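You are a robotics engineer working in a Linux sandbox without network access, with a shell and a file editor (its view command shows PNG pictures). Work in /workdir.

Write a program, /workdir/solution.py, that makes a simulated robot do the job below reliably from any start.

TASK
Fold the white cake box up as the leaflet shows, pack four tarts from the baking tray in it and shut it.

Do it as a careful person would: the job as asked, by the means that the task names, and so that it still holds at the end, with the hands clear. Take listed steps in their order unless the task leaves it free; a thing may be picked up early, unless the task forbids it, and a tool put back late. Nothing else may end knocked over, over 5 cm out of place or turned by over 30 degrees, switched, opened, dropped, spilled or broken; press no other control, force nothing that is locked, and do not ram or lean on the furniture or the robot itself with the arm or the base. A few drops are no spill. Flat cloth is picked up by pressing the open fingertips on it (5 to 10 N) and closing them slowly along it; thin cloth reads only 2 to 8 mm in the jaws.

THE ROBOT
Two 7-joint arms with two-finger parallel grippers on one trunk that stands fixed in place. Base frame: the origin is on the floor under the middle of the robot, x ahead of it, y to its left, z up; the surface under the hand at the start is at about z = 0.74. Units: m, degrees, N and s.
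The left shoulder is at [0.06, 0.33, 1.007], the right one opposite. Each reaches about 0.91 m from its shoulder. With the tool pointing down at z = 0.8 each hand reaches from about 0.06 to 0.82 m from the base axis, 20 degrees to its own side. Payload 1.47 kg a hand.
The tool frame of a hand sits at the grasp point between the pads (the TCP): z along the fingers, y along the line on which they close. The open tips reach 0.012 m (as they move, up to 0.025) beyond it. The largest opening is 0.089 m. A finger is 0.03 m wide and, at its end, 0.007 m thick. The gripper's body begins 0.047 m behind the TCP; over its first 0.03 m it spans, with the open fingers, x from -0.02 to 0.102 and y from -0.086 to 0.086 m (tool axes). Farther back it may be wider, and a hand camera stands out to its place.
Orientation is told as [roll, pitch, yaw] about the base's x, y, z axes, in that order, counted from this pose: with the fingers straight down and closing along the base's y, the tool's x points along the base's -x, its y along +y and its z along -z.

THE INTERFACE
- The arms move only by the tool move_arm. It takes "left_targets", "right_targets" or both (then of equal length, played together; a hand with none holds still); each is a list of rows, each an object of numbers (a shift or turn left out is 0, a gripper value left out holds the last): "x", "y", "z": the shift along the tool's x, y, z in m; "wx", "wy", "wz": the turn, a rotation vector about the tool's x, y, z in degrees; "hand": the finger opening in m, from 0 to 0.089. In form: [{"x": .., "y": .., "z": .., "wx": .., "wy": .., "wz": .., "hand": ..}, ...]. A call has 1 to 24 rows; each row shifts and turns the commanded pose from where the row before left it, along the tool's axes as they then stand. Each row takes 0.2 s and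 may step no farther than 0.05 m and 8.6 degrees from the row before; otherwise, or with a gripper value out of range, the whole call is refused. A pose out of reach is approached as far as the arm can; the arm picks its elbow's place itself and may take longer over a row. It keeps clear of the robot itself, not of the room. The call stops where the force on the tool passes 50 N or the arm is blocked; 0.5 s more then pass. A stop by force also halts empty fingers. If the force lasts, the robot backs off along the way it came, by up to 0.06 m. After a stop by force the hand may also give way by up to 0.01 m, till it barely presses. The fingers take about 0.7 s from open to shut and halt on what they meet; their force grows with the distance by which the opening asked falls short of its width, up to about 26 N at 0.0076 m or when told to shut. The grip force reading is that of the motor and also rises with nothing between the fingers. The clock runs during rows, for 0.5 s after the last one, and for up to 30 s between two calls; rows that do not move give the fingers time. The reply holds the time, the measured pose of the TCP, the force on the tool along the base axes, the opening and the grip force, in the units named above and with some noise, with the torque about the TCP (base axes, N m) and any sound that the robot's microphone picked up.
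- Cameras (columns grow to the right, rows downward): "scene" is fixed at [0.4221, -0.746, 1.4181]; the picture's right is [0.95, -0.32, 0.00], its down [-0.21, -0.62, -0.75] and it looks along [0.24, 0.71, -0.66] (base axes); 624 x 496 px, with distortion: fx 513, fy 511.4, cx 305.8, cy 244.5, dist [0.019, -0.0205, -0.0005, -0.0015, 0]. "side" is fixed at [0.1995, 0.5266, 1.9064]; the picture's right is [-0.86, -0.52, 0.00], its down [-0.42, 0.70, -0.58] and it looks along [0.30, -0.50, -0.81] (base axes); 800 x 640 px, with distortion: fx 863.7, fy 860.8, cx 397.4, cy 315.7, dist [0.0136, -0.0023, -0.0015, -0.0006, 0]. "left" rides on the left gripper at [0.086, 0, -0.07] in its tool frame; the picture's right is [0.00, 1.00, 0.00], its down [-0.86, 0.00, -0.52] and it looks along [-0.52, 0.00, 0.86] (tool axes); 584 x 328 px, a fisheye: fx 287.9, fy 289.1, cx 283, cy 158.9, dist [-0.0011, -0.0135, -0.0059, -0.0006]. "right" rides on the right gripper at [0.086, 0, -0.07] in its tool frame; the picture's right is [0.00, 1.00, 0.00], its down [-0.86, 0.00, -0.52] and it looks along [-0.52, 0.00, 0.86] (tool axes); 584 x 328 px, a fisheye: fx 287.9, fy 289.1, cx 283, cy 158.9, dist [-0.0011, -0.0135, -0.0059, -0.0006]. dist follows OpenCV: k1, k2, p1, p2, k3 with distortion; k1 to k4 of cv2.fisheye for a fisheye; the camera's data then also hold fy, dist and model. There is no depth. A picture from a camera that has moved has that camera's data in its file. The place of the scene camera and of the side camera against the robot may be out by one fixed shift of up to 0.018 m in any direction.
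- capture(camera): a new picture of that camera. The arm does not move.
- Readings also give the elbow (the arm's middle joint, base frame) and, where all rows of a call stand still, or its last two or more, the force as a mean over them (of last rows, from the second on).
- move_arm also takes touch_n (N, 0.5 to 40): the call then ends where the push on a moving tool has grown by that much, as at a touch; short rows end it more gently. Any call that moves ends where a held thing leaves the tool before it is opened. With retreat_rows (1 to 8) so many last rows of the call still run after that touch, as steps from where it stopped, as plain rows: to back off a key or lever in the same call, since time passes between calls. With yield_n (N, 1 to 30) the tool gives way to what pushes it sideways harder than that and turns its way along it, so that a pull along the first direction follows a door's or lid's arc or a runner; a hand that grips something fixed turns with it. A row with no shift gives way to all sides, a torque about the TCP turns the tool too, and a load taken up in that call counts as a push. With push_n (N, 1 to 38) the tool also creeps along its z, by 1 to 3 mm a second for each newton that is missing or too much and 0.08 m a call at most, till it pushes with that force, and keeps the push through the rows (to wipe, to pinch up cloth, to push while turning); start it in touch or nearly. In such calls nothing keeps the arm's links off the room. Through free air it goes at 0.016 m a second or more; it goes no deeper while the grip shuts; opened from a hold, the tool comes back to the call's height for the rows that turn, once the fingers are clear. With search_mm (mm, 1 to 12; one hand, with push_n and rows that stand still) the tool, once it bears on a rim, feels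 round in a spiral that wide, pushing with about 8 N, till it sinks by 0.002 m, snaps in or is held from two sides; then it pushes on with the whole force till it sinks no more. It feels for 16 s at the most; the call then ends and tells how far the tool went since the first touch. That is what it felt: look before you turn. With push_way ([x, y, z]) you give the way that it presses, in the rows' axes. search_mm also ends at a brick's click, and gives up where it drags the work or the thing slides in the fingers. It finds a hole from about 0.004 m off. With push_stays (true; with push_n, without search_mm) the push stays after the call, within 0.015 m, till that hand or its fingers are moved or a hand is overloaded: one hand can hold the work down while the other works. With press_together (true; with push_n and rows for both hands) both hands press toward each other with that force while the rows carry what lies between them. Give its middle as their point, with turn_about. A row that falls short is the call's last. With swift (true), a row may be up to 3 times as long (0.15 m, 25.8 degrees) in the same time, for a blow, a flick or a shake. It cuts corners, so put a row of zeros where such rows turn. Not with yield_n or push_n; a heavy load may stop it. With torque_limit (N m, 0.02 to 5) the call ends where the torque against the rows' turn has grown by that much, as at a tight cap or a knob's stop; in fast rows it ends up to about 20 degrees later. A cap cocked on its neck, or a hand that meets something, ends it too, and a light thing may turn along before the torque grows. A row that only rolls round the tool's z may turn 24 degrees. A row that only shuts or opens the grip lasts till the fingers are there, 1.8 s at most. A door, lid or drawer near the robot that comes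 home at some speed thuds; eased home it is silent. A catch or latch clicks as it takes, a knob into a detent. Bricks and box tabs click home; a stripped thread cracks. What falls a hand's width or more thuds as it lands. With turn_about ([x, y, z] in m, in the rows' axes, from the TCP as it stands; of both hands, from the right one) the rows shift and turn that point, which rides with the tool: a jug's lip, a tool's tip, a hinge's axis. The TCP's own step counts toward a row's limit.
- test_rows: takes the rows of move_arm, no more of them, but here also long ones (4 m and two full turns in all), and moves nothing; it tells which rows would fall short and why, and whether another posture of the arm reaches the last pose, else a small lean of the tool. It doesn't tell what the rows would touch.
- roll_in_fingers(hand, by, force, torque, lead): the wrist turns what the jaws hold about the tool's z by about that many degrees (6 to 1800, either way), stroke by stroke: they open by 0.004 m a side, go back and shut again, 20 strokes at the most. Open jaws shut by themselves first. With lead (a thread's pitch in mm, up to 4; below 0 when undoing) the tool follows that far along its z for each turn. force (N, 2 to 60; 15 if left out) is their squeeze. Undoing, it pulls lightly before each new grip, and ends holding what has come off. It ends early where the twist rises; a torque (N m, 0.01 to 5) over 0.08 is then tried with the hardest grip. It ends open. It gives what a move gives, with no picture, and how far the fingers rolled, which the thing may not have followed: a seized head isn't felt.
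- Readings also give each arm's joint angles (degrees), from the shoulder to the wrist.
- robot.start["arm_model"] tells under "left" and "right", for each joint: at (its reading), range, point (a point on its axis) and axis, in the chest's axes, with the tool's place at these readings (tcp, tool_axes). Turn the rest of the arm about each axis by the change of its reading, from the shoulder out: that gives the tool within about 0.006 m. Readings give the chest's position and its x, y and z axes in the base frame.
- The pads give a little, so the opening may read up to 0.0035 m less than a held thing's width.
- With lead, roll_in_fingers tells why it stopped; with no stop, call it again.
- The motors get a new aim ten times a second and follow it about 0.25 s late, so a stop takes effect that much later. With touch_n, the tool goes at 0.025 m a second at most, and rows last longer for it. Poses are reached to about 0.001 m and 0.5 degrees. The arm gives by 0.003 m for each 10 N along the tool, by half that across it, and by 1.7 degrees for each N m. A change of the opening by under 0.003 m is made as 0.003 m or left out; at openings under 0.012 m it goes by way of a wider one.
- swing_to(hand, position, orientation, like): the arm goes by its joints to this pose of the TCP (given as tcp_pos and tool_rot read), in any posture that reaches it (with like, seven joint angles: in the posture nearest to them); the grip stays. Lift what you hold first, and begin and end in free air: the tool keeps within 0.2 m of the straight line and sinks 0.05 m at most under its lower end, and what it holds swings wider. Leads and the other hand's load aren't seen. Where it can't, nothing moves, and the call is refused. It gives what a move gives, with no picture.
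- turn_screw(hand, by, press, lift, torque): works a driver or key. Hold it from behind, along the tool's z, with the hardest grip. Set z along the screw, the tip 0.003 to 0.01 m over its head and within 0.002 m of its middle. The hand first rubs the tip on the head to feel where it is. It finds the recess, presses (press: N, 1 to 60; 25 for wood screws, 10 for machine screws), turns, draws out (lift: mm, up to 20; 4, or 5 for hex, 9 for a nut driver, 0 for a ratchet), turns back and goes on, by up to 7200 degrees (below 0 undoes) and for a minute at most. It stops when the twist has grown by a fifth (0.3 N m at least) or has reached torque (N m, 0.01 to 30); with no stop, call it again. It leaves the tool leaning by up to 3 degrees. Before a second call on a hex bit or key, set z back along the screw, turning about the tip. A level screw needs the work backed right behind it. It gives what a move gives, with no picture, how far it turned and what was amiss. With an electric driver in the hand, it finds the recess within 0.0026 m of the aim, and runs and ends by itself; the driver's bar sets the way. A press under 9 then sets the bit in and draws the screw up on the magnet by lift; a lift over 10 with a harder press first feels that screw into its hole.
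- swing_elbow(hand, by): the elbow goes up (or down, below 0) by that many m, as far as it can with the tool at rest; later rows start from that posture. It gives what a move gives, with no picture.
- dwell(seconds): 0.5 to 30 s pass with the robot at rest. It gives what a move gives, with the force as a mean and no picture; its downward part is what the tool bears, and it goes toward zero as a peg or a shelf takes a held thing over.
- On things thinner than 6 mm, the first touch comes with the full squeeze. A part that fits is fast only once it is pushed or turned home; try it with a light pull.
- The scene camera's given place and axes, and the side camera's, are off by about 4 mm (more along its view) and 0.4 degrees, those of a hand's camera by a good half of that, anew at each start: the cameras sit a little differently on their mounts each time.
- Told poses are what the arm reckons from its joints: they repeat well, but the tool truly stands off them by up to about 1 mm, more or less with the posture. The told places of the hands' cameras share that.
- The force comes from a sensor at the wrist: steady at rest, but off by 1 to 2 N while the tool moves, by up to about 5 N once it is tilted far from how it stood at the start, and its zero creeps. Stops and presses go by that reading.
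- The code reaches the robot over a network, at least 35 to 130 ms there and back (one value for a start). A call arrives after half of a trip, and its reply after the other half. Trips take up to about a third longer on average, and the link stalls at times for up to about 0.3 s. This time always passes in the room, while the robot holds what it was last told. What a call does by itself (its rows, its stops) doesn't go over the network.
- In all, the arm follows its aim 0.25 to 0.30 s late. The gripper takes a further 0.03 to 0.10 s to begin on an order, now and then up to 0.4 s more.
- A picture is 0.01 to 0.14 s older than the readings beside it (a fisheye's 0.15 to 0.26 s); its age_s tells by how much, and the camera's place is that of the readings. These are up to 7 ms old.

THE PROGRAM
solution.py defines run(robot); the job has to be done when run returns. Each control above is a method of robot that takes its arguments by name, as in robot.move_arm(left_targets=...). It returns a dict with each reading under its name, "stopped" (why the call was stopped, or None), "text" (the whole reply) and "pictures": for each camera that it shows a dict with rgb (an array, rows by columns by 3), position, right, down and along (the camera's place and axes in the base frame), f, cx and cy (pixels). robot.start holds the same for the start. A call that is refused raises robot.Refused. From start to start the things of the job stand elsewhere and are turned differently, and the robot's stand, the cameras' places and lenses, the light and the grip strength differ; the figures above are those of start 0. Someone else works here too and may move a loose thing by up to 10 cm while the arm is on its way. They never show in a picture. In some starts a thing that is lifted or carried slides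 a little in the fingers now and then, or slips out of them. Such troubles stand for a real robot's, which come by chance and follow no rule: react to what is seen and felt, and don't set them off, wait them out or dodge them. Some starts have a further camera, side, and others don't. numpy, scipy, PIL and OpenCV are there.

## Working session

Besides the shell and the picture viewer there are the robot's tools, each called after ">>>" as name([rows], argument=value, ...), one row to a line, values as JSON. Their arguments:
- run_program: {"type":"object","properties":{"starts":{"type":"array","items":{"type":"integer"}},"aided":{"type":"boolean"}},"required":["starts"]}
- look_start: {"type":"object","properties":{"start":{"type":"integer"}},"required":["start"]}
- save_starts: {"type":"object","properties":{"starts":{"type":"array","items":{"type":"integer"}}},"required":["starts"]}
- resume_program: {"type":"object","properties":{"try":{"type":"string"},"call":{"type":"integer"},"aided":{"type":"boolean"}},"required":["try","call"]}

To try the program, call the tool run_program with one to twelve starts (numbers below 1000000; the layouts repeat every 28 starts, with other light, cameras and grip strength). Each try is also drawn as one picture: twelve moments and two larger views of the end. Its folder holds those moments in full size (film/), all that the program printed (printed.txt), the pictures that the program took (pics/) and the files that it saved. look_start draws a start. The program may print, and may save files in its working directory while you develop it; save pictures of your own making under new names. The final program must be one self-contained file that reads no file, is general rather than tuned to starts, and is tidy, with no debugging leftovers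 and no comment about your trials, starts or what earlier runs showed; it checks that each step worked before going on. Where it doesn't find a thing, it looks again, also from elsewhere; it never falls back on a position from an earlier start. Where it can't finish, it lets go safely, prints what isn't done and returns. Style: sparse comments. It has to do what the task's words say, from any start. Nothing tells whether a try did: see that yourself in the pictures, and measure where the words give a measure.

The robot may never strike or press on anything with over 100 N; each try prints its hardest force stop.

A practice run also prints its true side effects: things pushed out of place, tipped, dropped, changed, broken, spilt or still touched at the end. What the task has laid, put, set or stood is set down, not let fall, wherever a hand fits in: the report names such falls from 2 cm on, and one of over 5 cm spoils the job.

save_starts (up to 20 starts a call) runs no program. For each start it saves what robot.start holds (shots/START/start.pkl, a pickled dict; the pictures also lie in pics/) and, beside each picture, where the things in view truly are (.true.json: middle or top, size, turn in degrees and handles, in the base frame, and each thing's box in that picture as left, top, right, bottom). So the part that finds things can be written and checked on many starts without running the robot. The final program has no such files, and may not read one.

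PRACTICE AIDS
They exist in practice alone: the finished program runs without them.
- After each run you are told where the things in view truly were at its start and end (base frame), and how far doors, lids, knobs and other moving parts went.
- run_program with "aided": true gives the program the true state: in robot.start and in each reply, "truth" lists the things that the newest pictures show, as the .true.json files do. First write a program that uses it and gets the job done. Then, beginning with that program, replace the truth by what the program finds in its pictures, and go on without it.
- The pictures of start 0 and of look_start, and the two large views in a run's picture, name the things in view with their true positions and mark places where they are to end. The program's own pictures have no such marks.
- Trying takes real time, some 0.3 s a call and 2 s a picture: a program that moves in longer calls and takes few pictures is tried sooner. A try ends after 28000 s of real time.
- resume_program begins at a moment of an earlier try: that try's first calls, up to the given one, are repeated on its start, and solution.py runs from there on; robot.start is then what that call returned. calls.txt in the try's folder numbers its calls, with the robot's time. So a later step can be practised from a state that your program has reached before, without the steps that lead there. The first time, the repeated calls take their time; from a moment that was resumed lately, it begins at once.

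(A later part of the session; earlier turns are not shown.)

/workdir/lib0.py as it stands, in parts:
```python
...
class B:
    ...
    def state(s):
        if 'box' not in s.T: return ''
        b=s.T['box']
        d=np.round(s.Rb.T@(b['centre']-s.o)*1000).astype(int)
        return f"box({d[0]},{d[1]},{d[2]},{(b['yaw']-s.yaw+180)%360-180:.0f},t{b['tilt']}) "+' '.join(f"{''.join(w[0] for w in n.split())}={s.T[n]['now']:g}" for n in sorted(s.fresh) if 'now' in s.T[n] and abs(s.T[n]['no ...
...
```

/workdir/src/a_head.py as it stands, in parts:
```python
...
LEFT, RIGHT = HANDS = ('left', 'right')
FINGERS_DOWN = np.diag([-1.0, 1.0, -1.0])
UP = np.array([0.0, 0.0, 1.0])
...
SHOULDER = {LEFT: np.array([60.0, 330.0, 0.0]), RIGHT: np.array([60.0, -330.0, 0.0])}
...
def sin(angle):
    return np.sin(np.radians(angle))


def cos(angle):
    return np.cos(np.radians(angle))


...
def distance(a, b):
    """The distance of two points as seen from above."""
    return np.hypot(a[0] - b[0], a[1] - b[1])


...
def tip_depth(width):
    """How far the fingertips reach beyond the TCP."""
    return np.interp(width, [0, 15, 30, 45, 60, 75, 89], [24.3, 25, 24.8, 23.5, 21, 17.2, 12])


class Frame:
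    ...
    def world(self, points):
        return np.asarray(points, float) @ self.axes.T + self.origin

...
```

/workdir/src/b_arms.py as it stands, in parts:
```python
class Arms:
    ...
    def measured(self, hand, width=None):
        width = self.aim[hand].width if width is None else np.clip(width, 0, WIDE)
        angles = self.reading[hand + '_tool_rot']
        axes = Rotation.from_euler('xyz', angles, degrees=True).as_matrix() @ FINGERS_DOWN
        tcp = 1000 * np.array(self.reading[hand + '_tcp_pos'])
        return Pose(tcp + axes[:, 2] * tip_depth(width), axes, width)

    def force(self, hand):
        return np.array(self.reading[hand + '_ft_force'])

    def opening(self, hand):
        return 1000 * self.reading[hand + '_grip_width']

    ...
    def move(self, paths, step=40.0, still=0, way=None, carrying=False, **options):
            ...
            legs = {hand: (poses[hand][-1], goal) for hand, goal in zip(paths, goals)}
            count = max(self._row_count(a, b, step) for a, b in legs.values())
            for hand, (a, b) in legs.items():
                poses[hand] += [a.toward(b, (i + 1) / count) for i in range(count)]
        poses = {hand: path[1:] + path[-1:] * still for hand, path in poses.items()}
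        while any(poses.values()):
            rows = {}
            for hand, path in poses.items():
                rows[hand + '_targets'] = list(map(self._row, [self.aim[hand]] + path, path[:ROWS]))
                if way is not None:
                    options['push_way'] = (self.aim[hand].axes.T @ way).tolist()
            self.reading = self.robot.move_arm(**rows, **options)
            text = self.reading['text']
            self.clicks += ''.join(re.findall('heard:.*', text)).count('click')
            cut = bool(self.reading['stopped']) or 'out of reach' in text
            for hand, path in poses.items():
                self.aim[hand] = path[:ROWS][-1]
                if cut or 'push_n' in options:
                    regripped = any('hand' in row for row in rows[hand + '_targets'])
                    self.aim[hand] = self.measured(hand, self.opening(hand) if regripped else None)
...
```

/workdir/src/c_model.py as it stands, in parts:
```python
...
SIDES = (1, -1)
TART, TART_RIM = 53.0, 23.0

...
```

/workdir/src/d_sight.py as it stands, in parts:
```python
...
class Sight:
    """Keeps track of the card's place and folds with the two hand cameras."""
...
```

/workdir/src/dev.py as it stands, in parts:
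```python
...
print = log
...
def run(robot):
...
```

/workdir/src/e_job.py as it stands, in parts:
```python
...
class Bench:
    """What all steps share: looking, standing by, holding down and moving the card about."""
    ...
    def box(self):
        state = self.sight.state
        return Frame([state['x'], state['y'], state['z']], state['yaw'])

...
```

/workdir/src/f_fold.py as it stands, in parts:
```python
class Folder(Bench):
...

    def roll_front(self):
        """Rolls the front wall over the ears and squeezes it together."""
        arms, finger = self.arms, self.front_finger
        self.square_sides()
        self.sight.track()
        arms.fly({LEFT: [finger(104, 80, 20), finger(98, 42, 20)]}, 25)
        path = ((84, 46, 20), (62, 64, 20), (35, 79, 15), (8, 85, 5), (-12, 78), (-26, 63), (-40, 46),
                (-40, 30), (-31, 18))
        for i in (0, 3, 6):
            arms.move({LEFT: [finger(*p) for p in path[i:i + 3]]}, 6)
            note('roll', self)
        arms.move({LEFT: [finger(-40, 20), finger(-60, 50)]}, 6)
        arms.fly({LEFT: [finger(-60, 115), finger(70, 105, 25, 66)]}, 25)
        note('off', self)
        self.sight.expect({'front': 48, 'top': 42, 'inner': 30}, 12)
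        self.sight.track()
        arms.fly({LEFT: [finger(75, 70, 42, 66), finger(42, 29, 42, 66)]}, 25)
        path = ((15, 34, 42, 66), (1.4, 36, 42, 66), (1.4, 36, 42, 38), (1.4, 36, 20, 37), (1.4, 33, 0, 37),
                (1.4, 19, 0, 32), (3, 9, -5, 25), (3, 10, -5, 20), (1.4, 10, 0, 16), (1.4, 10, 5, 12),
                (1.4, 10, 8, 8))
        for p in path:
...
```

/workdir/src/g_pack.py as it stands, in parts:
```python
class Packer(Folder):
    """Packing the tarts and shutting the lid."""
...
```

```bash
            arms.push(LEFT, force / 2, -UP, still=4)
            arms.push(LEFT, force, -UP, still=5)
            note('press', self)
            self.rise(LEFT)
            if arms.clicks >= 2:
                break
            self.sight.track()
            arms.fly({LEFT: [finger(11, CLEAR, 0, 30)]})
            self.pinch(LEFT, finger(11, 8, 0, 30), 10)
            arms.move({LEFT: [finger(11, 8, 0, 30)]}, still=1)
            self.rise(LEFT)
        self.rise(*HANDS, height=110)
        self.locate({'front': (20, 92)})
        note('locked', self, arms.clicks)
        if self.sight.state['front'] < 84 or arms.clicks < 2:
            raise Failure('the tabs did not click home')

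    def fold_back(self):
        """Takes the tray by its front wall, slides it to the packing place and tips it onto its back wall."""
        arms = self.arms

        def grip(frame, z=14):
            return Pose(frame.world([0, -EAR_Y, z]), frame.attitude(180))

        self.stand(left=self.parked(LEFT))
        self.approach(lambda: {RIGHT: grip(self.box, 110).opened(40)}, 110)
        self.pinch(RIGHT, grip(self.box).opened(40), 10)
        start, goal = self.box, self.free_place(458, -112, (0, 0, 0), 210)
        if not arms.move({RIGHT: [grip(start).toward(grip(goal), 0.5), grip(goal)]}, 15, carrying=True):
            raise Failure('the box slipped out of the fingers')
        self.sight.state.update(x=goal.origin[0], y=goal.origin[1], yaw=goal.yaw)
        self.sight.expect({'back': 29, 'lid': 0}, 3)
        arc = grip(goal).arc(goal.world([0, HALF_Y, 0]), goal.axes[:, 0], -90)
        if not arms.move({RIGHT: arc + arc[::-1] + [grip(goal)]}, carrying=True):
            raise Failure('the box slipped out of the fingers')
        arms.move({RIGHT: [grip(goal).opened(40)]})
        self.stand(150, right=Pose(goal.world([-60, 130, 200]), goal.attitude(180)))
        self.check_fold('back', 29, 18, 60)

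    def on_lid(self, x, along):
        """A point on the open lid, measured from the back crease."""
        return self.lid_point(x, along - WALL, 0, self.sight.state['back'], self.sight.state['lid'])

    def lid_point(self, x, along, depth, back, lid):
        """A point measured from the lid's hinge, with back wall and lid folded by these angles."""
        slope = back + lid
        y = HALF_Y + WALL * cos(back) + along * cos(slope) - depth * sin(slope)
        z = CARD / 2 + WALL * sin(back) + along * sin(slope) + depth * cos(slope)
        return self.box.world([x, y, z])

    def bend(self, grip, pivot, axis, angle, back):
        """Pinches a panel of the lid and turns it about its crease."""
        arms = self.arms
        arms.fly({RIGHT: [grip.shifted(-back * grip.axes[:, 2])]})
        arc = self.pinch(RIGHT, grip, CARD).arc(pivot, axis, angle)
        arms.move({RIGHT: arc})
        note('bent', self)
        arms.move({RIGHT: [arc[-5], arc[-9], arc[-9].opened(26)]})
        arms.fly({RIGHT: [arms.aim[RIGHT].shifted(-back * arms.aim[RIGHT].axes[:, 2])]})

    def fold_lid_edges(self):
        state = self.sight.state
        self.approach(lambda: {LEFT: self.holder(LEFT, 0, -35),
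                               RIGHT: Pose(self.box.world([-60, 200, 220]), self.box.attitude(180))},
                      loose={'back': (9, 60)})
        self.hold_down(LEFT, 20)
        self.sight.track()
        slope = self.sight.state['back'] + self.sight.state['lid']
        axes = self.box.attitude(180, 90 - slope, 90)
        self.arms.fly({RIGHT: [Pose(self.on_lid(0, 290) + 60 * UP, axes, 60)]})
        for side in SIDES:
            if state['wing', side] < 25:
                self.bend(Pose(self.on_lid(side * (WING_X + 24), 168), axes, 60),
                          self.on_lid(side * WING_X, 168), axes[:, 2], side * 100, 100)
                self.sight.expect({('wing', side): 49})
        if state['flap'] < 25:
            self.bend(Pose(self.on_lid(0, 216), axes, 70), self.on_lid(0, 206), self.box.axes[:, 0], 105, 55)
            self.sight.expect({'flap': 52})
        self.rise(LEFT)
        self.stand(200, right=self.over_box(250, 200, 90))
        names = ['flap', *(('wing', side) for side in SIDES)]
        self.locate({'back': (9, 60), **dict.fromkeys(names, (0, 75))})
        if min(self.sight.state[name] for name in names) < 25:
            raise Failure('a fold of the lid did not take')

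    def crease_wings(self):
        """Presses the wings flat on the lid, so that they spring back no farther than upright."""
        arms = self.arms

        def holder(y, z):
            return Pose(self.box.world([0, y, z]), self.box.attitude(180, 20, -90))

        def pose(side, out, z):
            axes = turn(self.box.axes[:, 0], -15) @ self.box.attitude(90, 10, 90 - 90 * side)
            return Pose(self.box.world([side * (WING_X + out), 252, z + 4]), axes)

        self.approach(lambda: {LEFT: holder(150, 125), RIGHT: pose(1, 55, 190)}, 125, {'back': (0, 60)})
        _, y, z = self.box.local(self.on_lid(0, 103))
        arms.fly({LEFT: [holder(y - 8, z + 20)]}, 20)
        arms.move({LEFT: [holder(y, z + 4), holder(188, z / 2 + 8), holder(190, 13)]}, 8)
        self.hold_down(LEFT, 24)
        for side in SIDES:
            arms.fly({RIGHT: [pose(side, 50, 75), pose(side, 45, 15)]}, 25)
            arms.move({RIGHT: [pose(side, *p) for p in ((25, 16), (5, 20), (-10, 21), (-23, 16))]}, 6)
            note('wing', self)
            arms.push(RIGHT, 11, -UP, still=10)
            note('over', self)
            arms.fly({RIGHT: [pose(side, -15, 34), pose(side, 0, 75)]}, 12)
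        arms.fly({RIGHT: [pose(-1, 55, 75), pose(-1, 55, 200)]})
        arms.move({LEFT: [holder(188, z / 2 + 20), holder(y, z + 20), holder(y - 15, z + 45)]}, 6)
        self.stand(150, left=self.over_box(0, 170, 180))
        names = [('wing', side) for side in SIDES]
        self.sight.expect(dict.fromkeys(names, 90))
        self.locate({'back': (0, 60), **dict.fromkeys(names, (30, 105))})
        note('creased', self)
        if min(self.sight.state[name] for name in names) < 76:
            raise Failure('a wing does not stand upright')
E
cat > src/g_pack.py <<'E'
class Packer(Folder):
    """Packing the tarts and shutting the lid."""

    def tart_attitude(self, tart, others):
        """Tool axes with which the open fingers have most room beside this tart."""

        def room(camera):
            corners = Frame(tart, camera).world([(x, y, 0) for x in (-15, 0, 15) for y in (-38, 38)])
            gaps = [distance(c, other) - TART / 2 for c in corners for other in others
                    if distance(other, tart) > 20]
            gaps += [abs(max(abs(self.box.local(c)[:2])) - HALF_X) - 4
                     if self.in_box(c) == self.in_box(tart) else -9 for c in corners]
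            return min(8, *gaps) - abs(camera - 225) / 100

        lean = np.clip((distance(tart, SHOULDER[LEFT]) - 690) / 4, 0, 28)
        camera = max(range(165, 331, 15), key=room)
        return attitude(camera, lean, bearing(SHOULDER[LEFT] - tart)), attitude(camera)

    def holds_tart(self):
        view, pose = self.sight.views([LEFT])[0], self.arms.measured(LEFT)
        spots = table_grid(pose.tip + 8 * UP, 6, 2.5)
        red, _, blue = np.median(lookup(view.rgb, view.project(self.sight.state, spots)), axis=(0, 1)) + 20
        note('holds', self, round(red / blue, 2), self.arms.reading['left_grip_force'])
        return red > 1.4 * blue

    def move_tart(self, tart, slot):
        arms = self.arms
        others = self.tarts
        for _ in range(3):
            axes, _ = self.tart_attitude(tart, others)
            self.stand(left=Pose(tart + 85 * UP, axes, 66))
            others = self.see_tarts()
            aimed, tart = tart, min(others, key=lambda t: distance(t, tart), default=None)
            if tart is None or self.in_box(tart) != self.in_box(aimed):
                return
            if distance(aimed, tart) < 15:
                break
        axes, upright = self.tart_attitude(tart, others)
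        grip = Pose(tart + 13 * UP, axes, 66)
        arms.fly({LEFT: [grip.shifted(45 * UP)]}, 20)
        if not arms.move({LEFT: [grip]}, 5, touch_n=4):
            return
        arms.move({LEFT: [grip.opened(width) for width in (58, 52, TART_GRIP)]}, still=2)
        grip = grip.opened(TART_GRIP)
        seat = Pose(self.box.world(slot) + 12.3 * UP, self.box.attitude(45) @ upright.T @ axes, TART_GRIP)
        gate = Pose(self.box.world([slot[0], -HALF_Y - 70, 32]), seat.axes, TART_GRIP)
        if self.box.local(tart)[1] < -HALF_Y - 60:
            path = [grip.shifted(19 * UP), gate, gate.shifted(34 * UP)]
        else:
            path = [grip.shifted(53 * UP)]
        if arms.move({LEFT: path}, 14, carrying=True) and self.holds_tart():
            before = self.box
            if self.sight.track(span=130):
                seat = Pose(self.box.world(before.local(seat.tip)), self.box.axes @ before.axes.T @ seat.axes, TART_GRIP)
            if arms.move({LEFT: [seat.shifted(54 * UP), seat.shifted(25 * UP)]}, 14, carrying=True):
                arms.move({LEFT: [seat]}, 5, carrying=True, touch_n=3)
        note('set', self)
        arms.move({LEFT: [arms.aim[LEFT].opened(60)]}, still=1)
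        self.rise(LEFT, height=90)

    def pack(self):
        self.stand(150, right=Pose(self.box.world([-60, 200, 230]), self.box.attitude(180)))
        for _ in range(10):
            self.approach(lambda: {LEFT: Pose(self.box.world([0, -10, 135]), self.box.attitude(45), 66)})
            packed = [tart for tart in self.see_tarts() if self.in_box(tart)]
            note('packed', self, [self.box.local(t)[:2].round().tolist() for t in packed])
            free = [slot for slot in SLOTS if all(distance(self.box.world(slot), t) > 11 for t in packed)]
            astray = [t for t in packed if all(distance(self.box.world(slot), t) > 11 for slot in SLOTS)]
            if not free:
                return
            if astray:
                self.tarts = packed
                self.move_tart(astray[0], min(free, key=lambda s: distance(self.box.world(s), astray[0])))
                continue
            self.survey_tarts(len(free))
            if not self.tarts:
                raise Failure('no further tart is to be seen')
            gate = self.box.world([free[0][0], -HALF_Y - 70, 0])
            self.move_tart(min(self.tarts, key=lambda t: distance(t, gate)), free[0])
        raise Failure('the tarts do not come to stand in their places')

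    def lid_pusher(self, back, lid, along=138.0):
        """The right hand behind the lid; a low lid rests with its end on the fingers' side."""
        axes = self.box.attitude(90, 30, 90)
        gap = (LID_LENGTH - along) * np.tan(np.radians(max(0, 60 - back - lid)))
        corner = self.lid_point(0, along, -CARD / 2 - gap, back, lid)
        corner -= axes[:, 2] * max(0, self.table + 24 - corner[2]) / cos(30)
        return Pose(corner + 15 * axes[:, 0], axes)

    def flap_guide(self, lid, flap, depth=20.0, above=0.0, push=0.0):
        """The left hand astride the flap's crease, one finger on the lid and one on the flap."""
        on_lid = self.lid_point(0, LID_LENGTH - 30, -CARD / 2, 90, lid)
        on_flap = self.lid_point(0, LID_LENGTH + depth * cos(flap) + CARD / 2 * sin(flap),
                                 depth * sin(flap) - CARD / 2 * cos(flap), 90, lid)
        span = (on_lid - on_flap) @ self.box.axes
        axes = self.box.attitude(180, bearing(span[1:]), -90)
        middle = (on_lid + on_flap) / 2 - above * axes[:, 2] + push * self.box.axes[:, 1]
        return Pose(middle, axes, np.linalg.norm(span))

    def back_stop(self, y, z=28.0, lean=0.0):
        axes = self.box.attitude(90, lean, 90)
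        return Pose(self.box.world([0, y, z]) + 15 * axes[:, 0], axes)

    def swing_lid(self):
        """Pushes the lid over till its wings have entered the box."""
        arms, pusher = self.arms, self.lid_pusher

        def holder(ahead, z):
            return Pose(self.box.world([0, -EAR_Y - ahead, z]), self.box.attitude(180, 30, -90))

        def behind(y, z):
            return pusher(self.sight.state['back'], self.sight.state['lid']).shifted(self.box.axes @ [0, y, z])

        self.approach(lambda: {LEFT: holder(0, 110), RIGHT: behind(60, 130)}, 135, {'back': (0, 60)})
        arms.fly({LEFT: [holder(0, 56)], RIGHT: [behind(45, 0)]}, 25)
        arms.touch(LEFT, -15 * UP)
        arms.push(LEFT, 10, -UP, still=3, push_stays=True)
        note('hold', self)
        slope = self.sight.state['back'] + self.sight.state['lid']
        path = ((15, 0), (30, 0), (45, 1), (60, 3), (72, 8), (82, 12), (89, 18, 130), (90, 28, 115), (90, 40, 95))
        arms.move({RIGHT: [behind(0, 0), *(pusher(*p) for p in path if p[0] + p[1] > slope)]}, 10)
        note('lid', self)
        arms.fly({LEFT: [holder(10, 66), holder(70, 86), holder(70, 175)]}, 25)
        arms.move({RIGHT: [pusher(90, 50, 80), pusher(90, 60, 70)]}, 6)
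        note('lid', self)
        self.sight.expect({'back': 90.5}, 1)
        self.sight.expect({'lid': 58})
        self.sight.track({'lid': (45, 70)})

    def shut_lid(self):
        arms, guide, stop = self.arms, self.flap_guide, self.back_stop
        self.swing_lid()
        flap = self.sight.state['flap']
        arms.fly({LEFT: [guide(60, flap, above=55), guide(60, flap, above=25)]}, 25)
        arms.move({LEFT: [guide(66, flap)]}, 5)
        note('take', self)
        arms.fly({RIGHT: [arms.aim[RIGHT].shifted(self.box.axes @ [0, 20, 20]), stop(110, 70, 10), stop(100)]}, 25)
        arms.move({RIGHT: [stop(88)]}, 4)
        for lid, flap, push in ((68, 65, 1), (69, 80, 2), (70, 92, 3), (72, 102, 3.5), (77, 102, 3.5), (83, 102, 3.5)):
            arms.move({LEFT: [guide(lid, flap, push=push)], RIGHT: [stop(88 - push)]}, 4)
            note('flap', self)
        for lid, flap, depth, push in ((84, 90, 17, 3), (85, 60, 15, 1), (87, 20, 15, 0), (90.5, 0, 12, 0)):
            arms.move({LEFT: [guide(lid, flap, depth, push=push)], RIGHT: [stop(86)]}, 4)
            note('home', self)
        arms.push(LEFT, 10, -UP, still=6)
        note('press', self)
        height = arms.measured(LEFT).tip[2] - self.table
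        arms.fly({LEFT: [arms.aim[LEFT].shifted(130 * UP)], RIGHT: [stop(120, 60)]}, 15)
        self.stand(200, left=self.over_box(-110, 200, -90), right=self.over_box(110, 200, 180))
        arms.rest(3)
        self.sight.expect({'back': 88, 'lid': 92, 'flap': 87}, 2)
        self.locate({'lid': (30, 93), 'back': (30, 90)})
        note('shut', self, height)
        if height > 49 or self.sight.state['back'] + self.sight.state['lid'] < 175:
            raise Failure('the lid does not lie shut')
E
cat > src/h_run.py <<'E'
def steps_of(job):
    return [
        ('find the blank', job.look_around),
        ('lay the blank ready', job.calibrate),
        ('fold up the first side', lambda: job.fold_side(1)),
        ('fold up the second side', lambda: job.fold_side(-1)),
        ('fold in the front ears', lambda: job.fold_ears(-1)),
        ('fold in the back ears', lambda: job.fold_ears(1)),
        ('fold up the front wall', job.raise_front),
        ('roll the front wall over and lock it', job.lock_front),
        ('fold up the back wall', job.fold_back),
        ('fold the wings and the flap', job.fold_lid_edges),
        ('crease the wings', job.crease_wings),
        ('pack four tarts', job.pack),
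        ('shut the lid', job.shut_lid),
    ]


def attempt(job, name, step, troubles):
    for _ in range(4):
        try:
            note_step(job, name)
            step()
            return True
        except troubles as trouble:
            print(f'Trouble with "{name}": {trouble}.')
            note_trouble(job)
        try:
            job.let_go()
        except troubles as trouble:
            print(f'Trouble with letting go: {trouble}.')
    return False


def run(robot):
    job = Packer(robot)
    steps = steps_of(job)
    for index, (name, step) in enumerate(steps):
        if not attempt(job, name, step, (Failure, robot.Refused)):
            print('Not done: ' + '; '.join(name for name, _ in steps[index:]) + '.')
            return
    print('The box is folded, holds four tarts and is shut.')
E
cat > src/dev.py <<'E'
import builtins, pickle, traceback
_LOG = open('log.txt', 'w')
def log(*a):
    builtins.print(*a, file=_LOG, flush=True)
print = log
class Spy:
    def __init__(s, robot):
        s._r = robot; s.T = {}; s.fresh = []; s.n = 0; s.start = robot.start; s.Refused = robot.Refused; s.tarts = []; s.t = 0
        s.eat(robot.start)
    def eat(s, r):
        T = r.get('truth') or []
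        s.t = r.get('time', s.t)
        s.tarts = [t for t in T if t['name'] == 'tart'] or s.tarts
        for t in T:
            n = t['name'].replace('white cake box', '').strip() or 'box'
            s.T[n] = t; s.fresh.append(n)
    def __getattr__(s, name):
        f = getattr(s._r, name)
        def call(**kw):
            r = f(**kw); s.n += 1
            if name != 'capture': s.fresh = []
            s.eat(r)
            if name != 'capture':
                for l in r['text'].split('\n'):
                    if not l.startswith(('left_', 'right_', 'chest', 'time')) and 'joints allow' not in l and 'changed by as much' not in l and 'stops so far' not in l and 'touch' not in l:
                        log('   !', s.n, l[:150].replace('; the commanded pose is now the measured one', ''))
            return r
        return call
SPY = None
_f = lambda v, k='%.1f': '(' + ','.join(k % x for x in v) + ')'
def note(tag, job, *more):
    a = job.arms; B = job.box; s = SPY
    st = ''
    if 'box' in s.fresh:
        b = s.T['box']; d = B.local(1000 * np.array(b['centre']))
        st = 'box' + _f([*d[:2], wrap(b['yaw'] - B.yaw)] + ([b['tilt']] if b['tilt'] > 1 else []), '%.0f') + ' '
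    for n in sorted(set(s.fresh)):
        if 'now' in s.T[n] and abs(s.T[n]['now'] - note.last.get(n, 0)) > 1.5:
            note.last[n] = s.T[n]['now']; st += f"{''.join(w[0] for w in n.split())}={s.T[n]['now']:.0f} "
    hs = []
    for h in HANDS:
        p = a.measured(h).tip; F = a.force(h)
        q = note.hand.get(h)
        if q is None or np.linalg.norm(p - q[0]) > 2.5 or np.linalg.norm(F - q[1]) > 4:
            hs.append(f"{h[0].upper()}{_f(B.local(p), '%.0f')}F{_f(B.axes.T @ F, '%.0f')}" + ('w%.1f' % a.opening(h) if a.opening(h) > 0.5 else ''))
            note.hand[h] = (p, F)
    log(s.n, tag, *hs, st, *more)
note.last = {}; note.hand = {}
_NAMES = {'front': 'front wall', 'top': 'wall top', 'inner': 'inner wall', 'back': 'back wall', 'lid': 'lid', 'flap': 'lid flap'}
for _s, _w in ((1, 'right '), (-1, 'left ')):
    _NAMES.update({('side', _s): _w + 'side', ('front ear', _s): _w + 'front ear', ('back ear', _s): _w + 'back ear', ('wing', _s): _w + 'lid wing'})
FITS = []
def note_fit(sight, views, state, q):
    s = SPY; t = ''
    if 'box' in s.fresh:
        b = s.T['box']; d = Frame([state['x'], state['y'], state['z'] + 1.4], state['yaw']).local(1000 * np.array(b['centre']))
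        t = 'err' + _f([*d, wrap(b['yaw'] - state['yaw'])])
    for k, n in _NAMES.items():
        bad = n in s.fresh and abs(state[k] - s.T[n]['now']) > 5
        if bad or abs(state[k] - note_fit.last.get(k, 0)) > 3:
            note_fit.last[k] = state[k]
            t += f" {''.join(w[0] for w in n.split())}~{state[k]:.0f}" + (f"/{s.T[n]['now']:.0f}" if n in s.fresh else '')
    log(s.n, '  fit q%.2f' % q, _f([state['x'], state['y'], state['yaw']], '%.0f'), t)
    FITS.append((s.n, dict(state), [(v.hand, np.array(v.lens['position']), np.packbits(v.hidden)) for v in views], dict(sight.slack)))
    pickle.dump(FITS, open('fits.pkl', 'wb'))
STEPS = []
def note_step(job, name):
    log('==', SPY.n, '%.0fs' % SPY.t, name)
    STEPS.append((SPY.n, name, {k: float(v) for k, v in job.sight.state.items()}, dict(job.sight.slack), [t.tolist() for t in job.tarts], job.arms.clicks))
    pickle.dump(STEPS, open('steps.pkl', 'wb'))
class Stop(Exception): pass
def note_trouble(job):
    note('trouble', job); SPY.capture(camera='scene')
    note_trouble.n += 1
    if note_trouble.n >= MAX_TROUBLE: raise Stop
note_trouble.n = 0
def run(robot):
    global SPY
    SPY = Spy(robot)
    if RESUME: SPY.n = RESUME[0]
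    job = Packer(SPY)
    steps = steps_of(job)
    if RESUME:
        job.sight.state, job.sight.slack = RESUME[2], RESUME[3]; job.tarts = [np.array(t) for t in RESUME[4]]; job.arms.clicks = RESUME[5]
        steps = steps[[n for n, _ in steps].index(RESUME[1]):]
    try:
        for name, step in steps:
            if UNTIL and UNTIL in name: note_step(job, name); break
            if not attempt(job, name, step, (Failure, robot.Refused)):
                log('NOT DONE', name); return
        else: log('DONE', '%.0fs' % SPY.t)
    except Stop: pass
    except Exception: log(traceback.format_exc())
E
cat > mk <<'E'
#!/usr/bin/env python3
"""mk [final] | [from=RUN:step-words[:k]] [until=words] [trouble=n]"""
import sys,glob,pickle,re,py_compile,os
os.chdir('/workdir')
a=dict(x.split('=') if '=' in x else (x,1) for x in sys.argv[1:])
s='\n\n\n'.join(open(f).read().strip('\n') for f in sorted(glob.glob('src/[a-z]_*.py')))+'\n'
if 'final' in a:
    s=re.sub(r'(?m)^ *note(_\w+)?\(.*\n','',s)
else:
    R=None
    if 'from' in a:
        run,words,*k=a['from'].split(':'); d=glob.glob(f'runs/{run}*')[0]
        R=[x for x in pickle.load(open(d+'/steps.pkl','rb')) if words in x[1]][int(k[0]) if k else 0]; print(d[5:],R[0])
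    s+=f"\n\nRESUME = {R!r}\nUNTIL = {a.get('until')!r}\nMAX_TROUBLE = {a.get('trouble',99)}\n"+open('src/dev.py').read()
open('solution.py','w').write(s); py_compile.compile('solution.py',doraise=True)
E
cat > O <<'E'
#!/usr/bin/env python3
"""O run n1 n2...: overlay of the fits logged at these calls"""
import sys; sys.path.insert(0,'/workdir')
from vt import *
ims=[]
for n in sys.argv[2:]:
    views,st,slack=get_fit(sys.argv[1],int(n))
    ims+=[overlay(v,st,1.3) for v in views]
montage(ims)
E
cat >> vt.py <<'E'
def note_fit(*a): pass
_J={}
def get_fit(run,n):
    d=glob.glob(f'/workdir/runs/{run}*')[0]
    _,st,vs,slack=[f for f in pickle.load(open(d+'/fits.pkl','rb')) if f[0]==n][0]
    if d not in _J: _J[d]={f[:-5]:np.array(json.load(open(f))['position']) for f in sorted(glob.glob(d+'/pics/*.json')) if 'true' not in f}
    views=[]
    for hand,pos,hid in vs:
        c=[p for p,q in _J[d].items() if p.endswith(hand) and np.abs(q-pos).max()<1e-4]
        p=min(c,key=lambda p:abs(int(p.split('/')[-1].split('_')[0])-n))
        v=View(hand,load(p)); v.name=p; v.hidden|=np.unpackbits(hid).reshape(v.size); v.warmth[v.hidden>0]=np.nan; views.append(v)
    return views,st,slack
E
cat > L <<'E'
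#!/bin/bash
if [ -n "$1" ]; then d=$(ls -d /workdir/runs/$1*); else d=$(ls -d /workdir/runs/* | tail -1); fi; echo $d $(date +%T) calls $(wc -l < $d/calls.txt); cat $d/log.txt
E
chmod +x mk O L; ./mk trouble=1
```

```text
(no output)
```

>>> run_program(starts=[21], aided=true)

```text
start 21: the program ran to its end; ended at 9 s after 7 calls; force stops 0; side effects: none; picture: runs/035_start21/film.png
truly, at the start (base frame, m): white cake box middle [0.653, -0.21, 0.734], turned 52.0 degrees; tart middle [0.705, 0.224, 0.749], turned 169.0 degrees; white cake box inside top [0.651, -0.209, 0.735], turned 52.0 degrees; tart middle [0.687, 0.136, 0.749], turned -151.0 degrees; tart middle [0.599, 0.153, 0.749], turned -71.0 degrees; tart middle [0.616, 0.241, 0.749], turned -111.0 degrees; white cake box left lid wing middle [0.426, -0.152, 0.734], turned to 0.0 degrees (shut 90.0, open 0.0); white cake box lid middle [0.486, -0.08, 0.734], turned to 0.0 degrees (shut 90.0, open 0.0); white cake box left back ear middle [0.504, -0.225, 0.734], turned to 0.0 degrees (shut 90.0, open 0.0); white cake box back wall middle [0.567, -0.144, 0.734], turned to -0.0 degrees (shut 90.0, open 0.0); white cake box lid flap middle [0.409, -0.019, 0.734], turned to 0.0 degrees (shut 90.0, open 0.0); white cake box right lid wing middle [0.542, -0.005, 0.734], turned to 0.0 degrees (shut 90.0, open 0.0); white cake box right back ear middle [0.632, -0.063, 0.734], turned to 0.0 degrees (shut 90.0, open 0.0); white cake box left side middle [0.589, -0.292, 0.734], turned to 0.0 degrees (shut 90.0, open 0.0); baking tray middle [0.652, 0.188, 0.736], turned 169.0 degrees; white cake box right side middle [0.716, -0.129, 0.734], turned to 0.0 degrees (shut 90.0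, open 0.0)
truly, at the end (base frame, m): white cake box middle [0.653, -0.21, 0.734], turned 52.0 degrees; tart middle [0.705, 0.224, 0.749], turned 169.0 degrees; white cake box inside top [0.651, -0.209, 0.735], turned 52.0 degrees; tart middle [0.687, 0.136, 0.749], turned -151.0 degrees; tart middle [0.599, 0.153, 0.749], turned -71.0 degrees; tart middle [0.616, 0.241, 0.749], turned -111.0 degrees; white cake box left back ear middle [0.504, -0.225, 0.734], turned to 0.0 degrees (shut 90.0, open 0.0); white cake box left lid wing middle [0.426, -0.152, 0.734], turned to 0.0 degrees (shut 90.0, open 0.0); white cake box back wall middle [0.567, -0.144, 0.734], turned to -0.0 degrees (shut 90.0, open 0.0); white cake box left side middle [0.589, -0.292, 0.734], turned to 0.0 degrees (shut 90.0, open 0.0); white cake box lid middle [0.486, -0.08, 0.734], turned to 0.0 degrees (shut 90.0, open 0.0); baking tray middle [0.652, 0.188, 0.736], turned 169.0 degrees; white cake box right lid wing middle [0.542, -0.005, 0.734], turned to 0.0 degrees (shut 90.0, open 0.0); white cake box lid flap middle [0.409, -0.019, 0.734], turned to 0.0 degrees (shut 90.0, open 0.0); white cake box right back ear middle [0.632, -0.063, 0.734], turned to 0.0 degrees (shut 90.0, open 0.0); white cake box left front ear middle [0.676, -0.36, 0.734], turned to -0.0 degrees (shut 90.0, open 0.0)
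truly, parts that move: white cake box left lid wing turns from 90 (shut) to 0 (open) degrees: 0 at the start, 0 to 0 on the way, 0 at the end; white cake box lid turns from 90 (shut) to 0 (open) degrees: 0 at the start, 0 to 0 on the way, 0 at the end; white cake box left back ear turns from 90 (shut) to 0 (open) degrees: 0 at the start, 0 to 0 on the way, 0 at the end; white cake box back wall turns from 90 (shut) to 0 (open) degrees: -0 at the start, -0 to -0 on the way, -0 at the end; white cake box lid flap turns from 90 (shut) to 0 (open) degrees: 0 at the start, 0 to 0 on the way, 0 at the end; white cake box right lid wing turns from 90 (shut) to 0 (open) degrees: 0 at the start, 0 to 0 on the way, 0 at the end; white cake box right back ear turns from 90 (shut) to 0 (open) degrees: 0 at the start, 0 to 0 on the way, 0 at the end; white cake box left side turns from 90 (shut) to 0 (open) degrees: 0 at the start, 0 to 0 on the way, 0 at the end
```

```bash
/workdir/L
```

```text
/workdir/runs/035_start21 01:21:18 calls 7
== 1 1s find the blank
Traceback (most recent call last):
  File "solution.py", line 1335, in run
    if not attempt(job, name, step, (Failure, robot.Refused)):
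           ~~~~~~~^^^^^^^^^^^^^^^^^^^^^^^^^^^^^^^^^^^^^^^^^^^
  File "solution.py", line 1222, in attempt
    step()
    ~~~~^^
  File "solution.py", line 691, in look_around
    if not self.sight.track(span=300, turns=range(0, 360, 4)):
           ~~~~~~~~~~~~~~~~^^^^^^^^^^^^^^^^^^^^^^^^^^^^^^^^^^
  File "solution.py", line 534, in track
    note_fit(self, views, state, agreement)
    ~~~~~~~~^^^^^^^^^^^^^^^^^^^^^^^^^^^^^^^
  File "solution.py", line 1306, in note_fit
    if bad or abs(state[k] - note_fit.last.get(k, 0)) > 3:
                             ^^^^^^^^^^^^^
AttributeError: 'function' object has no attribute 'last'
```

```bash
cd /workdir; sed -i 's/^STEPS = \[\]/note_fit.last = {}\nSTEPS = []/' src/dev.py; sed -i 's/^TART, TART_RIM = 53.0, 23.0/TART, TART_RIM, TART_GRIP = 53.0, 23.0, 46.5/' src/c_model.py
cat > mock.py <<'E'
"""Kinematic dry run: catches code errors, tells hand-to-hand gaps and reach."""
import glob,sys
for f in sorted(glob.glob('/workdir/src/[a-z]_*.py')): exec(compile(open(f).read(),f,'exec'))
from scipy.spatial import cKDTree
def boxpts(x0,x1,y,d0,d1):
    g=np.stack(np.meshgrid(np.linspace(x0,x1,6),np.linspace(-y,y,7),-np.linspace(d0,d1,6)),-1).reshape(-1,3); return g
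def cloud(w):
    a=np.radians(np.arange(0,360,20)); cyl=[[r*np.cos(t),r*np.sin(t),-d] for t in a for d,r in [(d,46) for d in range(150,240,15)]+[(d,62) for d in range(240,320,15)]]
    return np.vstack([boxpts(-15,15,w/2+8,0,38),boxpts(-20,20,50+w*0.4,38,72),boxpts(-38,38,52,72,150),boxpts(40,104,18,80,120),cyl])
class R:
    class Refused(Exception): pass
    def __init__(s):
        s.p={LEFT:[np.array([430.,180,1020]),FINGERS_DOWN,89.],RIGHT:[np.array([430.,-150,1000]),FINGERS_DOWN,89.]}; s.t=0; s.reset(); s.held=0; s.n=0
    def reset(s): s.gap=(999,0); s.reach={h:0 for h in HANDS}; s.low=999
    def read(s,stopped=None):
        s.n+=1
        r={'stopped':stopped,'text':'heard: click'}
        for h,(p,A,w) in s.p.items():
            r[h+'_tcp_pos']=p/1000; r[h+'_tool_rot']=Rotation.from_matrix(A@FINGERS_DOWN).as_euler('xyz',degrees=True); r[h+'_grip_width']=max(w,s.held)/1000; r[h+'_ft_force']=[0,0,0]; r[h+'_grip_force']=2
        return r
    def dwell(s,seconds): s.t+=seconds; return s.read()
    def swing_to(s,hand,position,orientation,like): s.p[hand][:2]=1000*np.array(position),FINGERS_DOWN; return s.read()
    def move_arm(s,**k):
        import inspect; fs=[f.function for f in inspect.stack(0)]
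        s.held=3 if 'bend' in fs else 10 if 'pinch' in fs or 'roll_front' in fs else 0
        rows={h:k[h+'_targets'] for h in HANDS if h+'_targets' in k}; n={len(v) for v in rows.values()}; assert len(n)==1 and max(n)<=24
        s.t+=0.6
        for i in range(max(n)):
            s.t+=0.2
            for h,v in rows.items():
                r=v[i]; p,A,w=s.p[h]; d=np.array([r['x'],r['y'],r['z']]); t=np.array([r['wx'],r['wy'],r['wz']]); assert np.linalg.norm(d)<=0.05 and np.linalg.norm(t)<=8.6
                s.p[h]=[p+A@d*1000,A@Rotation.from_rotvec(t,degrees=True).as_matrix(),1000*r['hand'] if 'hand' in r else w]
                s.reach[h]=max(s.reach[h],np.linalg.norm(p-247*A[:,2]-SHOULDER[h]-1007*UP))
            C=[cloud(w)@A.T+p+A[:,2]*tip_depth(w) for p,A,w in s.p.values()]
            s.gap=min(s.gap,(round(cKDTree(C[0]).query(C[1])[0].min()),[f for f in fs if f not in('move_arm','move','fly','travel','stand')][0]),key=lambda g:g[0])
            low=min(c[:,2].min() for c in C)-740; s.low=min(s.low,low)
            if 'touch_n' in k and 'move_tart' not in fs and (C[HANDS.index(h)][:,2].min()<743 or i==max(n)-1): return s.read('touch')
        return s.read()
def note(*a): pass
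note_fit=note
def note_trouble(job): raise SystemExit
def note_step(job,name):
    print('  gap',robot.gap,'wrist',[round(v) for v in robot.reach.values()],'low %.0f'%robot.low,'t %.0f'%robot.t,robot.n); robot.reset(); print(name,end='')
def track(s,loose=None,span=0,turns=None):
    if s.state['yaw']==0: s.state.update(x=650,y=-210,yaw=float(sys.argv[1]) if sys.argv[1:] else 52)
    s.state['z']=740
    return True
Sight.track=track; Sight.views=lambda s,h=HANDS:[]; Sight.calibrate=lambda s,v:True
T=[np.array([x,y,740.]) for x in(650,740) for y in(60,150)]
Bench.see_tarts=lambda s:list(T); Packer.holds_tart=lambda s:True
mt=Packer.move_tart
def move(s,t,slot):
    mt(s,t,slot); T[[distance(t,u)<1 for u in T].index(True)]=s.box.world(slot)
Packer.move_tart=move
robot=R(); run(robot); note_step(None,'\n')
E
python3 mock.py
```

```text
  gap (999, 0) wrist [0, 0] low 999 t 0 1
find the blank  gap (166, 'look_around') wrist [566, 483] low 220 t 6 6
lay the blank ready  gap (94, 'slide_blank') wrist [653, 582] low 2 t 81 38
fold up the first side  gap (3, 'lift_edge') wrist [640, 447] low 2 t 111 54
fold up the second side  gap (8, 'lift_edge') wrist [631, 635] low 2 t 141 70
fold in the front ears  gap (67, 'fold_ears') wrist [679, 623] low 2 t 167 81
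fold in the back ears  gap (49, 'fold_ears') wrist [624, 554] low 2 t 195 92
fold up the front wall  gap (37, 'raise_front') wrist [581, 485] low 1 t 225 106
roll the front wall over and lock it  gap (10, 'roll_front') wrist [663, 448] low 6 t 278 137
fold up the back wall  gap (78, 'fold_back') wrist [622, 522] low 14 t 304 147
fold the wings and the flap  gap (69, 'bend') wrist [511, 603] low 2 t 362 173
crease the wings  gap (26, 'crease_wings') wrist [670, 618] low 3 t 406 192
pack four tarts  gap (52, 'move_tart') wrist [693, 618] low 5 t 513 240
shut the lidThe box is folded, holds four tarts and is shut.
  gap (19, 'shut_lid') wrist [620, 538] low 28 t 567 267
```

```bash
cd /workdir; sed -i 's/finger(-40, 20), finger(-60, 50)\]/finger(-42, 20), finger(-54, 50, 5)]/; s/finger(-60, 115), finger(70/finger(-50, 115, 10), finger(70/' src/f_fold.py; ./mk trouble=1
```

```text
(no output)
```

>>> run_program(starts=[21], aided=true)

```text
start 21: the program ran to its end; ended at 209 s after 156 calls; force stops 0; side effects: none; picture: runs/036_start21/film.png
truly, at the start (base frame, m): white cake box middle [0.653, -0.21, 0.734], turned 52.0 degrees; tart middle [0.705, 0.224, 0.749], turned 169.0 degrees; white cake box inside top [0.651, -0.209, 0.735], turned 52.0 degrees; tart middle [0.687, 0.136, 0.749], turned -151.0 degrees; tart middle [0.599, 0.153, 0.749], turned -71.0 degrees; tart middle [0.616, 0.241, 0.749], turned -111.0 degrees; white cake box left lid wing middle [0.426, -0.152, 0.734], turned to 0.0 degrees (shut 90.0, open 0.0); white cake box lid middle [0.486, -0.08, 0.734], turned to 0.0 degrees (shut 90.0, open 0.0); white cake box left back ear middle [0.504, -0.225, 0.734], turned to 0.0 degrees (shut 90.0, open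 0.0); white cake box back wall middle [0.567, -0.144, 0.734], turned to -0.0 degrees (shut 90.0, open 0.0); white cake box lid flap middle [0.409, -0.019, 0.734], turned to 0.0 degrees (shut 90.0, open 0.0); white cake box right lid wing middle [0.542, -0.005, 0.734], turned to 0.0 degrees (shut 90.0, open 0.0); white cake box right back ear middle [0.632, -0.063, 0.734], turned to 0.0 degrees (shut 90.0, open 0.0); white cake box left side middle [0.589, -0.292, 0.734], turned to 0.0 degrees (shut 90.0, open 0.0); baking tray middle [0.652, 0.188, 0.736], turned 169.0 degrees; white cake box right side middle [0.716, -0.129, 0.734], turned to 0.0 degrees (shut 90.0, open 0.0)
truly, at the end (base frame, m): white cake box middle [0.497, -0.181, 0.734], turned 175.0 degrees; tart middle [0.705, 0.224, 0.749], turned 169.0 degrees; white cake box inside top [0.497, -0.183, 0.735], turned 175.0 degrees; tart middle [0.687, 0.136, 0.749], turned -151.0 degrees; tart middle [0.599, 0.153, 0.749], turned -71.0 degrees; tart middle [0.616, 0.241, 0.749], turned -111.0 degrees; white cake box back wall middle [0.487, -0.289, 0.734], turned to -0.0 degrees (shut 90.0, open 0.0); white cake box lid middle [0.478, -0.391, 0.734], turned to 0.0 degrees (shut 90.0, open 0.0); white cake box front wall middle [0.508, -0.073, 0.734], turned to 0.0 degrees (shut 90.0, open 0.0); white cake box left back ear middle [0.59, -0.298, 0.734], turned to 0.0 degrees (shut 90.0, open 0.0); white cake box right side middle [0.395, -0.171, 0.734], turned to 0.0 degrees (shut 90.0, open 0.0); white cake box left side middle [0.6, -0.191, 0.734], turned to 0.0 degrees (shut 90.0, open 0.0); white cake box left lid wing middle [0.571, -0.403, 0.734], turned to 0.1 degrees (shut 90.0, open 0.0);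 white cake box wall top middle [0.51, -0.048, 0.734], turned to -0.0 degrees (shut 90.0, open 0.0); white cake box right back ear middle [0.385, -0.279, 0.734], turned to 0.1 degrees (shut 90.0, open 0.0); white cake box right lid wing middle [0.384, -0.386, 0.734], turned to 0.1 degrees (shut 90.0, open 0.0)
truly, parts that move: white cake box left lid wing turns from 90 (shut) to 0 (open) degrees: 0 at the start, 0 to 0.1 on the way, 0.1 at the end; white cake box lid turns from 90 (shut) to 0 (open) degrees: 0 at the start, 0 to 0 on the way, 0 at the end; white cake box left back ear turns from 90 (shut) to 0 (open) degrees: 0 at the start, 0 to 0.1 on the way, 0 at the end; white cake box back wall turns from 90 (shut) to 0 (open) degrees: -0 at the start, -0 to -0 on the way, -0 at the end; white cake box lid flap turns from 90 (shut) to 0 (open) degrees: 0 at the start, 0 to 0 on the way, 0 at the end; white cake box right lid wing turns from 90 (shut) to 0 (open) degrees: 0 at the start, 0 to 0.1 on the way, 0.1 at the end; white cake box right back ear turns from 90 (shut) to 0 (open) degrees: 0 at the start, 0 to 0.1 on the way, 0.1 at the end; white cake box left side turns from 90 (shut) to 0 (open) degrees: 0 at the start, 0 to 0.1 on the way, 0 at the end
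```

```bash
/workdir/L
```

```text
/workdir/runs/036_start21 01:28:25 calls 156
== 1 1s find the blank
7   fit q1.00 (652,-212,52) err(1.9,0.8,-1.5,0.2)
== 9 12s lay the blank ready
15   fit q0.99 (651,-210,52) err(1.5,-1.4,-2.0,0.3)
17 touch L(190,471,262)F(0,0,0) R(11,69,7)F(-0,-1,0) box(2,-1,0)  732.3601051417232
19 slid R(-123,117,6)F(3,-2,8) box(-111,37,-1)  [-125.  -77.    0.] 0
23   fit q0.80 (550,-274,51) err(0.5,-1.6,0.2,-0.1)
26   fit q0.88 (551,-274,51) err(-0.2,-1.7,0.2,-0.1)
29 touch L(77,70,7)F(0,0,0) R(-78,54,7)F(-0,-0,1) box(-0,-2,-0)  732.1673231063526
31 slid L(15,135,6)F(5,-1,8) R(-40,-8,6)F(-4,1,8) box(22,9,30)  [-11.  -7.   0.] 56
35   fit q0.85 (555,-250,81) err(-0.0,-1.8,0.4,0.0)
38   fit q0.90 (556,-250,81) err(0.2,-1.4,0.4,0.1)
41 touch L(71,31,7)F(1,0,0) R(-70,94,6)F(-1,0,1) box(-1,-2,0)  731.8673052230768
43 slid L(56,110,7)F(4,-3,10) R(-62,13,7)F(-2,3,8) box(31,8,35)  [-2. -2.  0.] 56
47   fit q0.83 (550,-217,116) err(-0.1,-0.8,0.7,0.2)
50   fit q0.89 (551,-218,116) err(0.3,-0.7,0.7,0.2)
53 touch L(40,-4,7)F(1,-0,-0) R(-40,128,7)F(-0,-0,1) box(-1,-1,0)  732.3029288181244
55 slid L(78,67,7)F(2,-5,10) R(-75,54,6)F(-1,4,7) box(29,6,26)  [-3.  2.  0.] 56
59   fit q0.81 (530,-194,143) err(-0.2,-0.2,0.3,0.5)
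62   fit q0.82 (530,-194,142) err(-0.3,-0.2,0.3,0.5)
65 touch L(-9,-16,7)F(0,-1,0) R(9,140,7)F(-1,0,1) box(-1,-1,1)  732.5173767561262
67 slid L(46,1,6)F(-3,-4,9) R(-50,117,6)F(2,3,6) box(15,1,11)  [0. 1. 0.] 42
71   fit q0.85 (515,-186,153) err(-0.1,0.5,0.1,0.3)
74   fit q0.84 (515,-186,153) err(-0.2,0.4,0.1,0.3)
77 touch L(-7,-15,7)F(0,-1,0) R(7,139,7)F(-0,1,1) box(-1,-0,0)  732.2173767561261
79 slid L(26,-7,7)F(-4,-4,9) R(-45,127,6)F(5,3,10) box(7,1,6)  [ 6. -2.  0.] 31
83   fit q0.92 (506,-183,159) err(-0.9,0.0,0.4,-0.1)
86   fit q0.91 (506,-183,159) err(-0.6,-0.2,0.4,-0.1)
89 touch L(-5,-15,7)F(-0,-1,-0) R(6,138,6)F(0,1,1) box(-1,-0,-0)  732.324541070982
91 slid L(16,-10,7)F(-4,-3,8) R(-38,130,6)F(5,2,9) box(3,0,5)  [ 9. -2.  0.] 23
95   fit q0.97 (502,-181,164) err(-0.4,-0.3,0.3,0.2)
98   fit q0.97 (502,-182,164) err(-0.1,-0.5,0.3,0.2)
101 touch L(-4,-15,7)F(-0,-1,-0) R(5,138,7)F(-0,1,1) box(-1,0,0)  732.4746484201951
103 slid L(8,-13,7)F(-5,-3,8) R(-32,133,7)F(5,2,9) box(-0,0,2)  [ 9. -1.  0.] 18
107   fit q0.98 (500,-181,167) err(-0.9,-0.3,0.1,0.5)
110   fit q0.99 (500,-181,167) err(-0.9,-0.4,0.1,0.5)
113 touch L(-4,-14,7)F(0,-1,-0) R(3,138,6)F(0,0,1) box(-1,1,0)  732.2459191459621
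115 slid L(5,-13,7)F(-4,-3,8) R(-26,134,7)F(4,2,8) box(0,-0,2)  [ 7. -1.  0.] 15
119   fit q0.97 (498,-181,170) err(-0.5,0.1,0.3,0.5)
122   fit q1.00 (498,-181,169) err(-0.4,-0.1,0.3,0.5)
125 touch L(-3,-14,7)F(0,-1,0) R(3,138,6)F(-0,0,1) box(-0,-0,1)  732.3101289078099
127 slid L(3,-13,6)F(-4,-2,7) R(-21,135,7)F(4,1,6) box(-0,-0,2)  [ 6. -0.  0.] 12
131   fit q1.00 (495,-180,171) err(-1.0,0.4,0.3,0.2)
134   fit q0.99 (495,-180,171) err(-0.9,0.5,0.3,0.2)
137 touch L(-2,-13,7)F(0,-1,0) R(3,139,7)F(0,1,1) box(-1,0,0)  732.3602004075308
139 slid L(0,-14,7)F(-4,-2,7) R(-20,136,6)F(3,1,6) box(-3,0,2)  [ 8. -0.  0.] 10
143   fit q0.98 (496,-180,173) err(-1.1,0.7,0.2,0.4)
146   fit q0.99 (496,-180,173) err(-1.2,1.0,0.2,0.4)
149 touch L(-2,-14,7)F(0,-1,0) R(3,138,7)F(-0,1,1) box(-1,1,0)  732.3888321349348
151 slid L(0,-13,6)F(-4,-2,7) R(-14,137,7)F(3,1,6) box(-3,1,1)  [ 4. -0.  0.] 8
155   fit q0.98 (497,-181,175) err(-0.3,0.3,0.2,0.4)
Trouble with "lay the blank ready": the blank does not slide.
155 trouble L(0,-14,129)F(-0,-1,-0) R(-9,136,130)F(-0,1,0) box(-0,0,0) 
```

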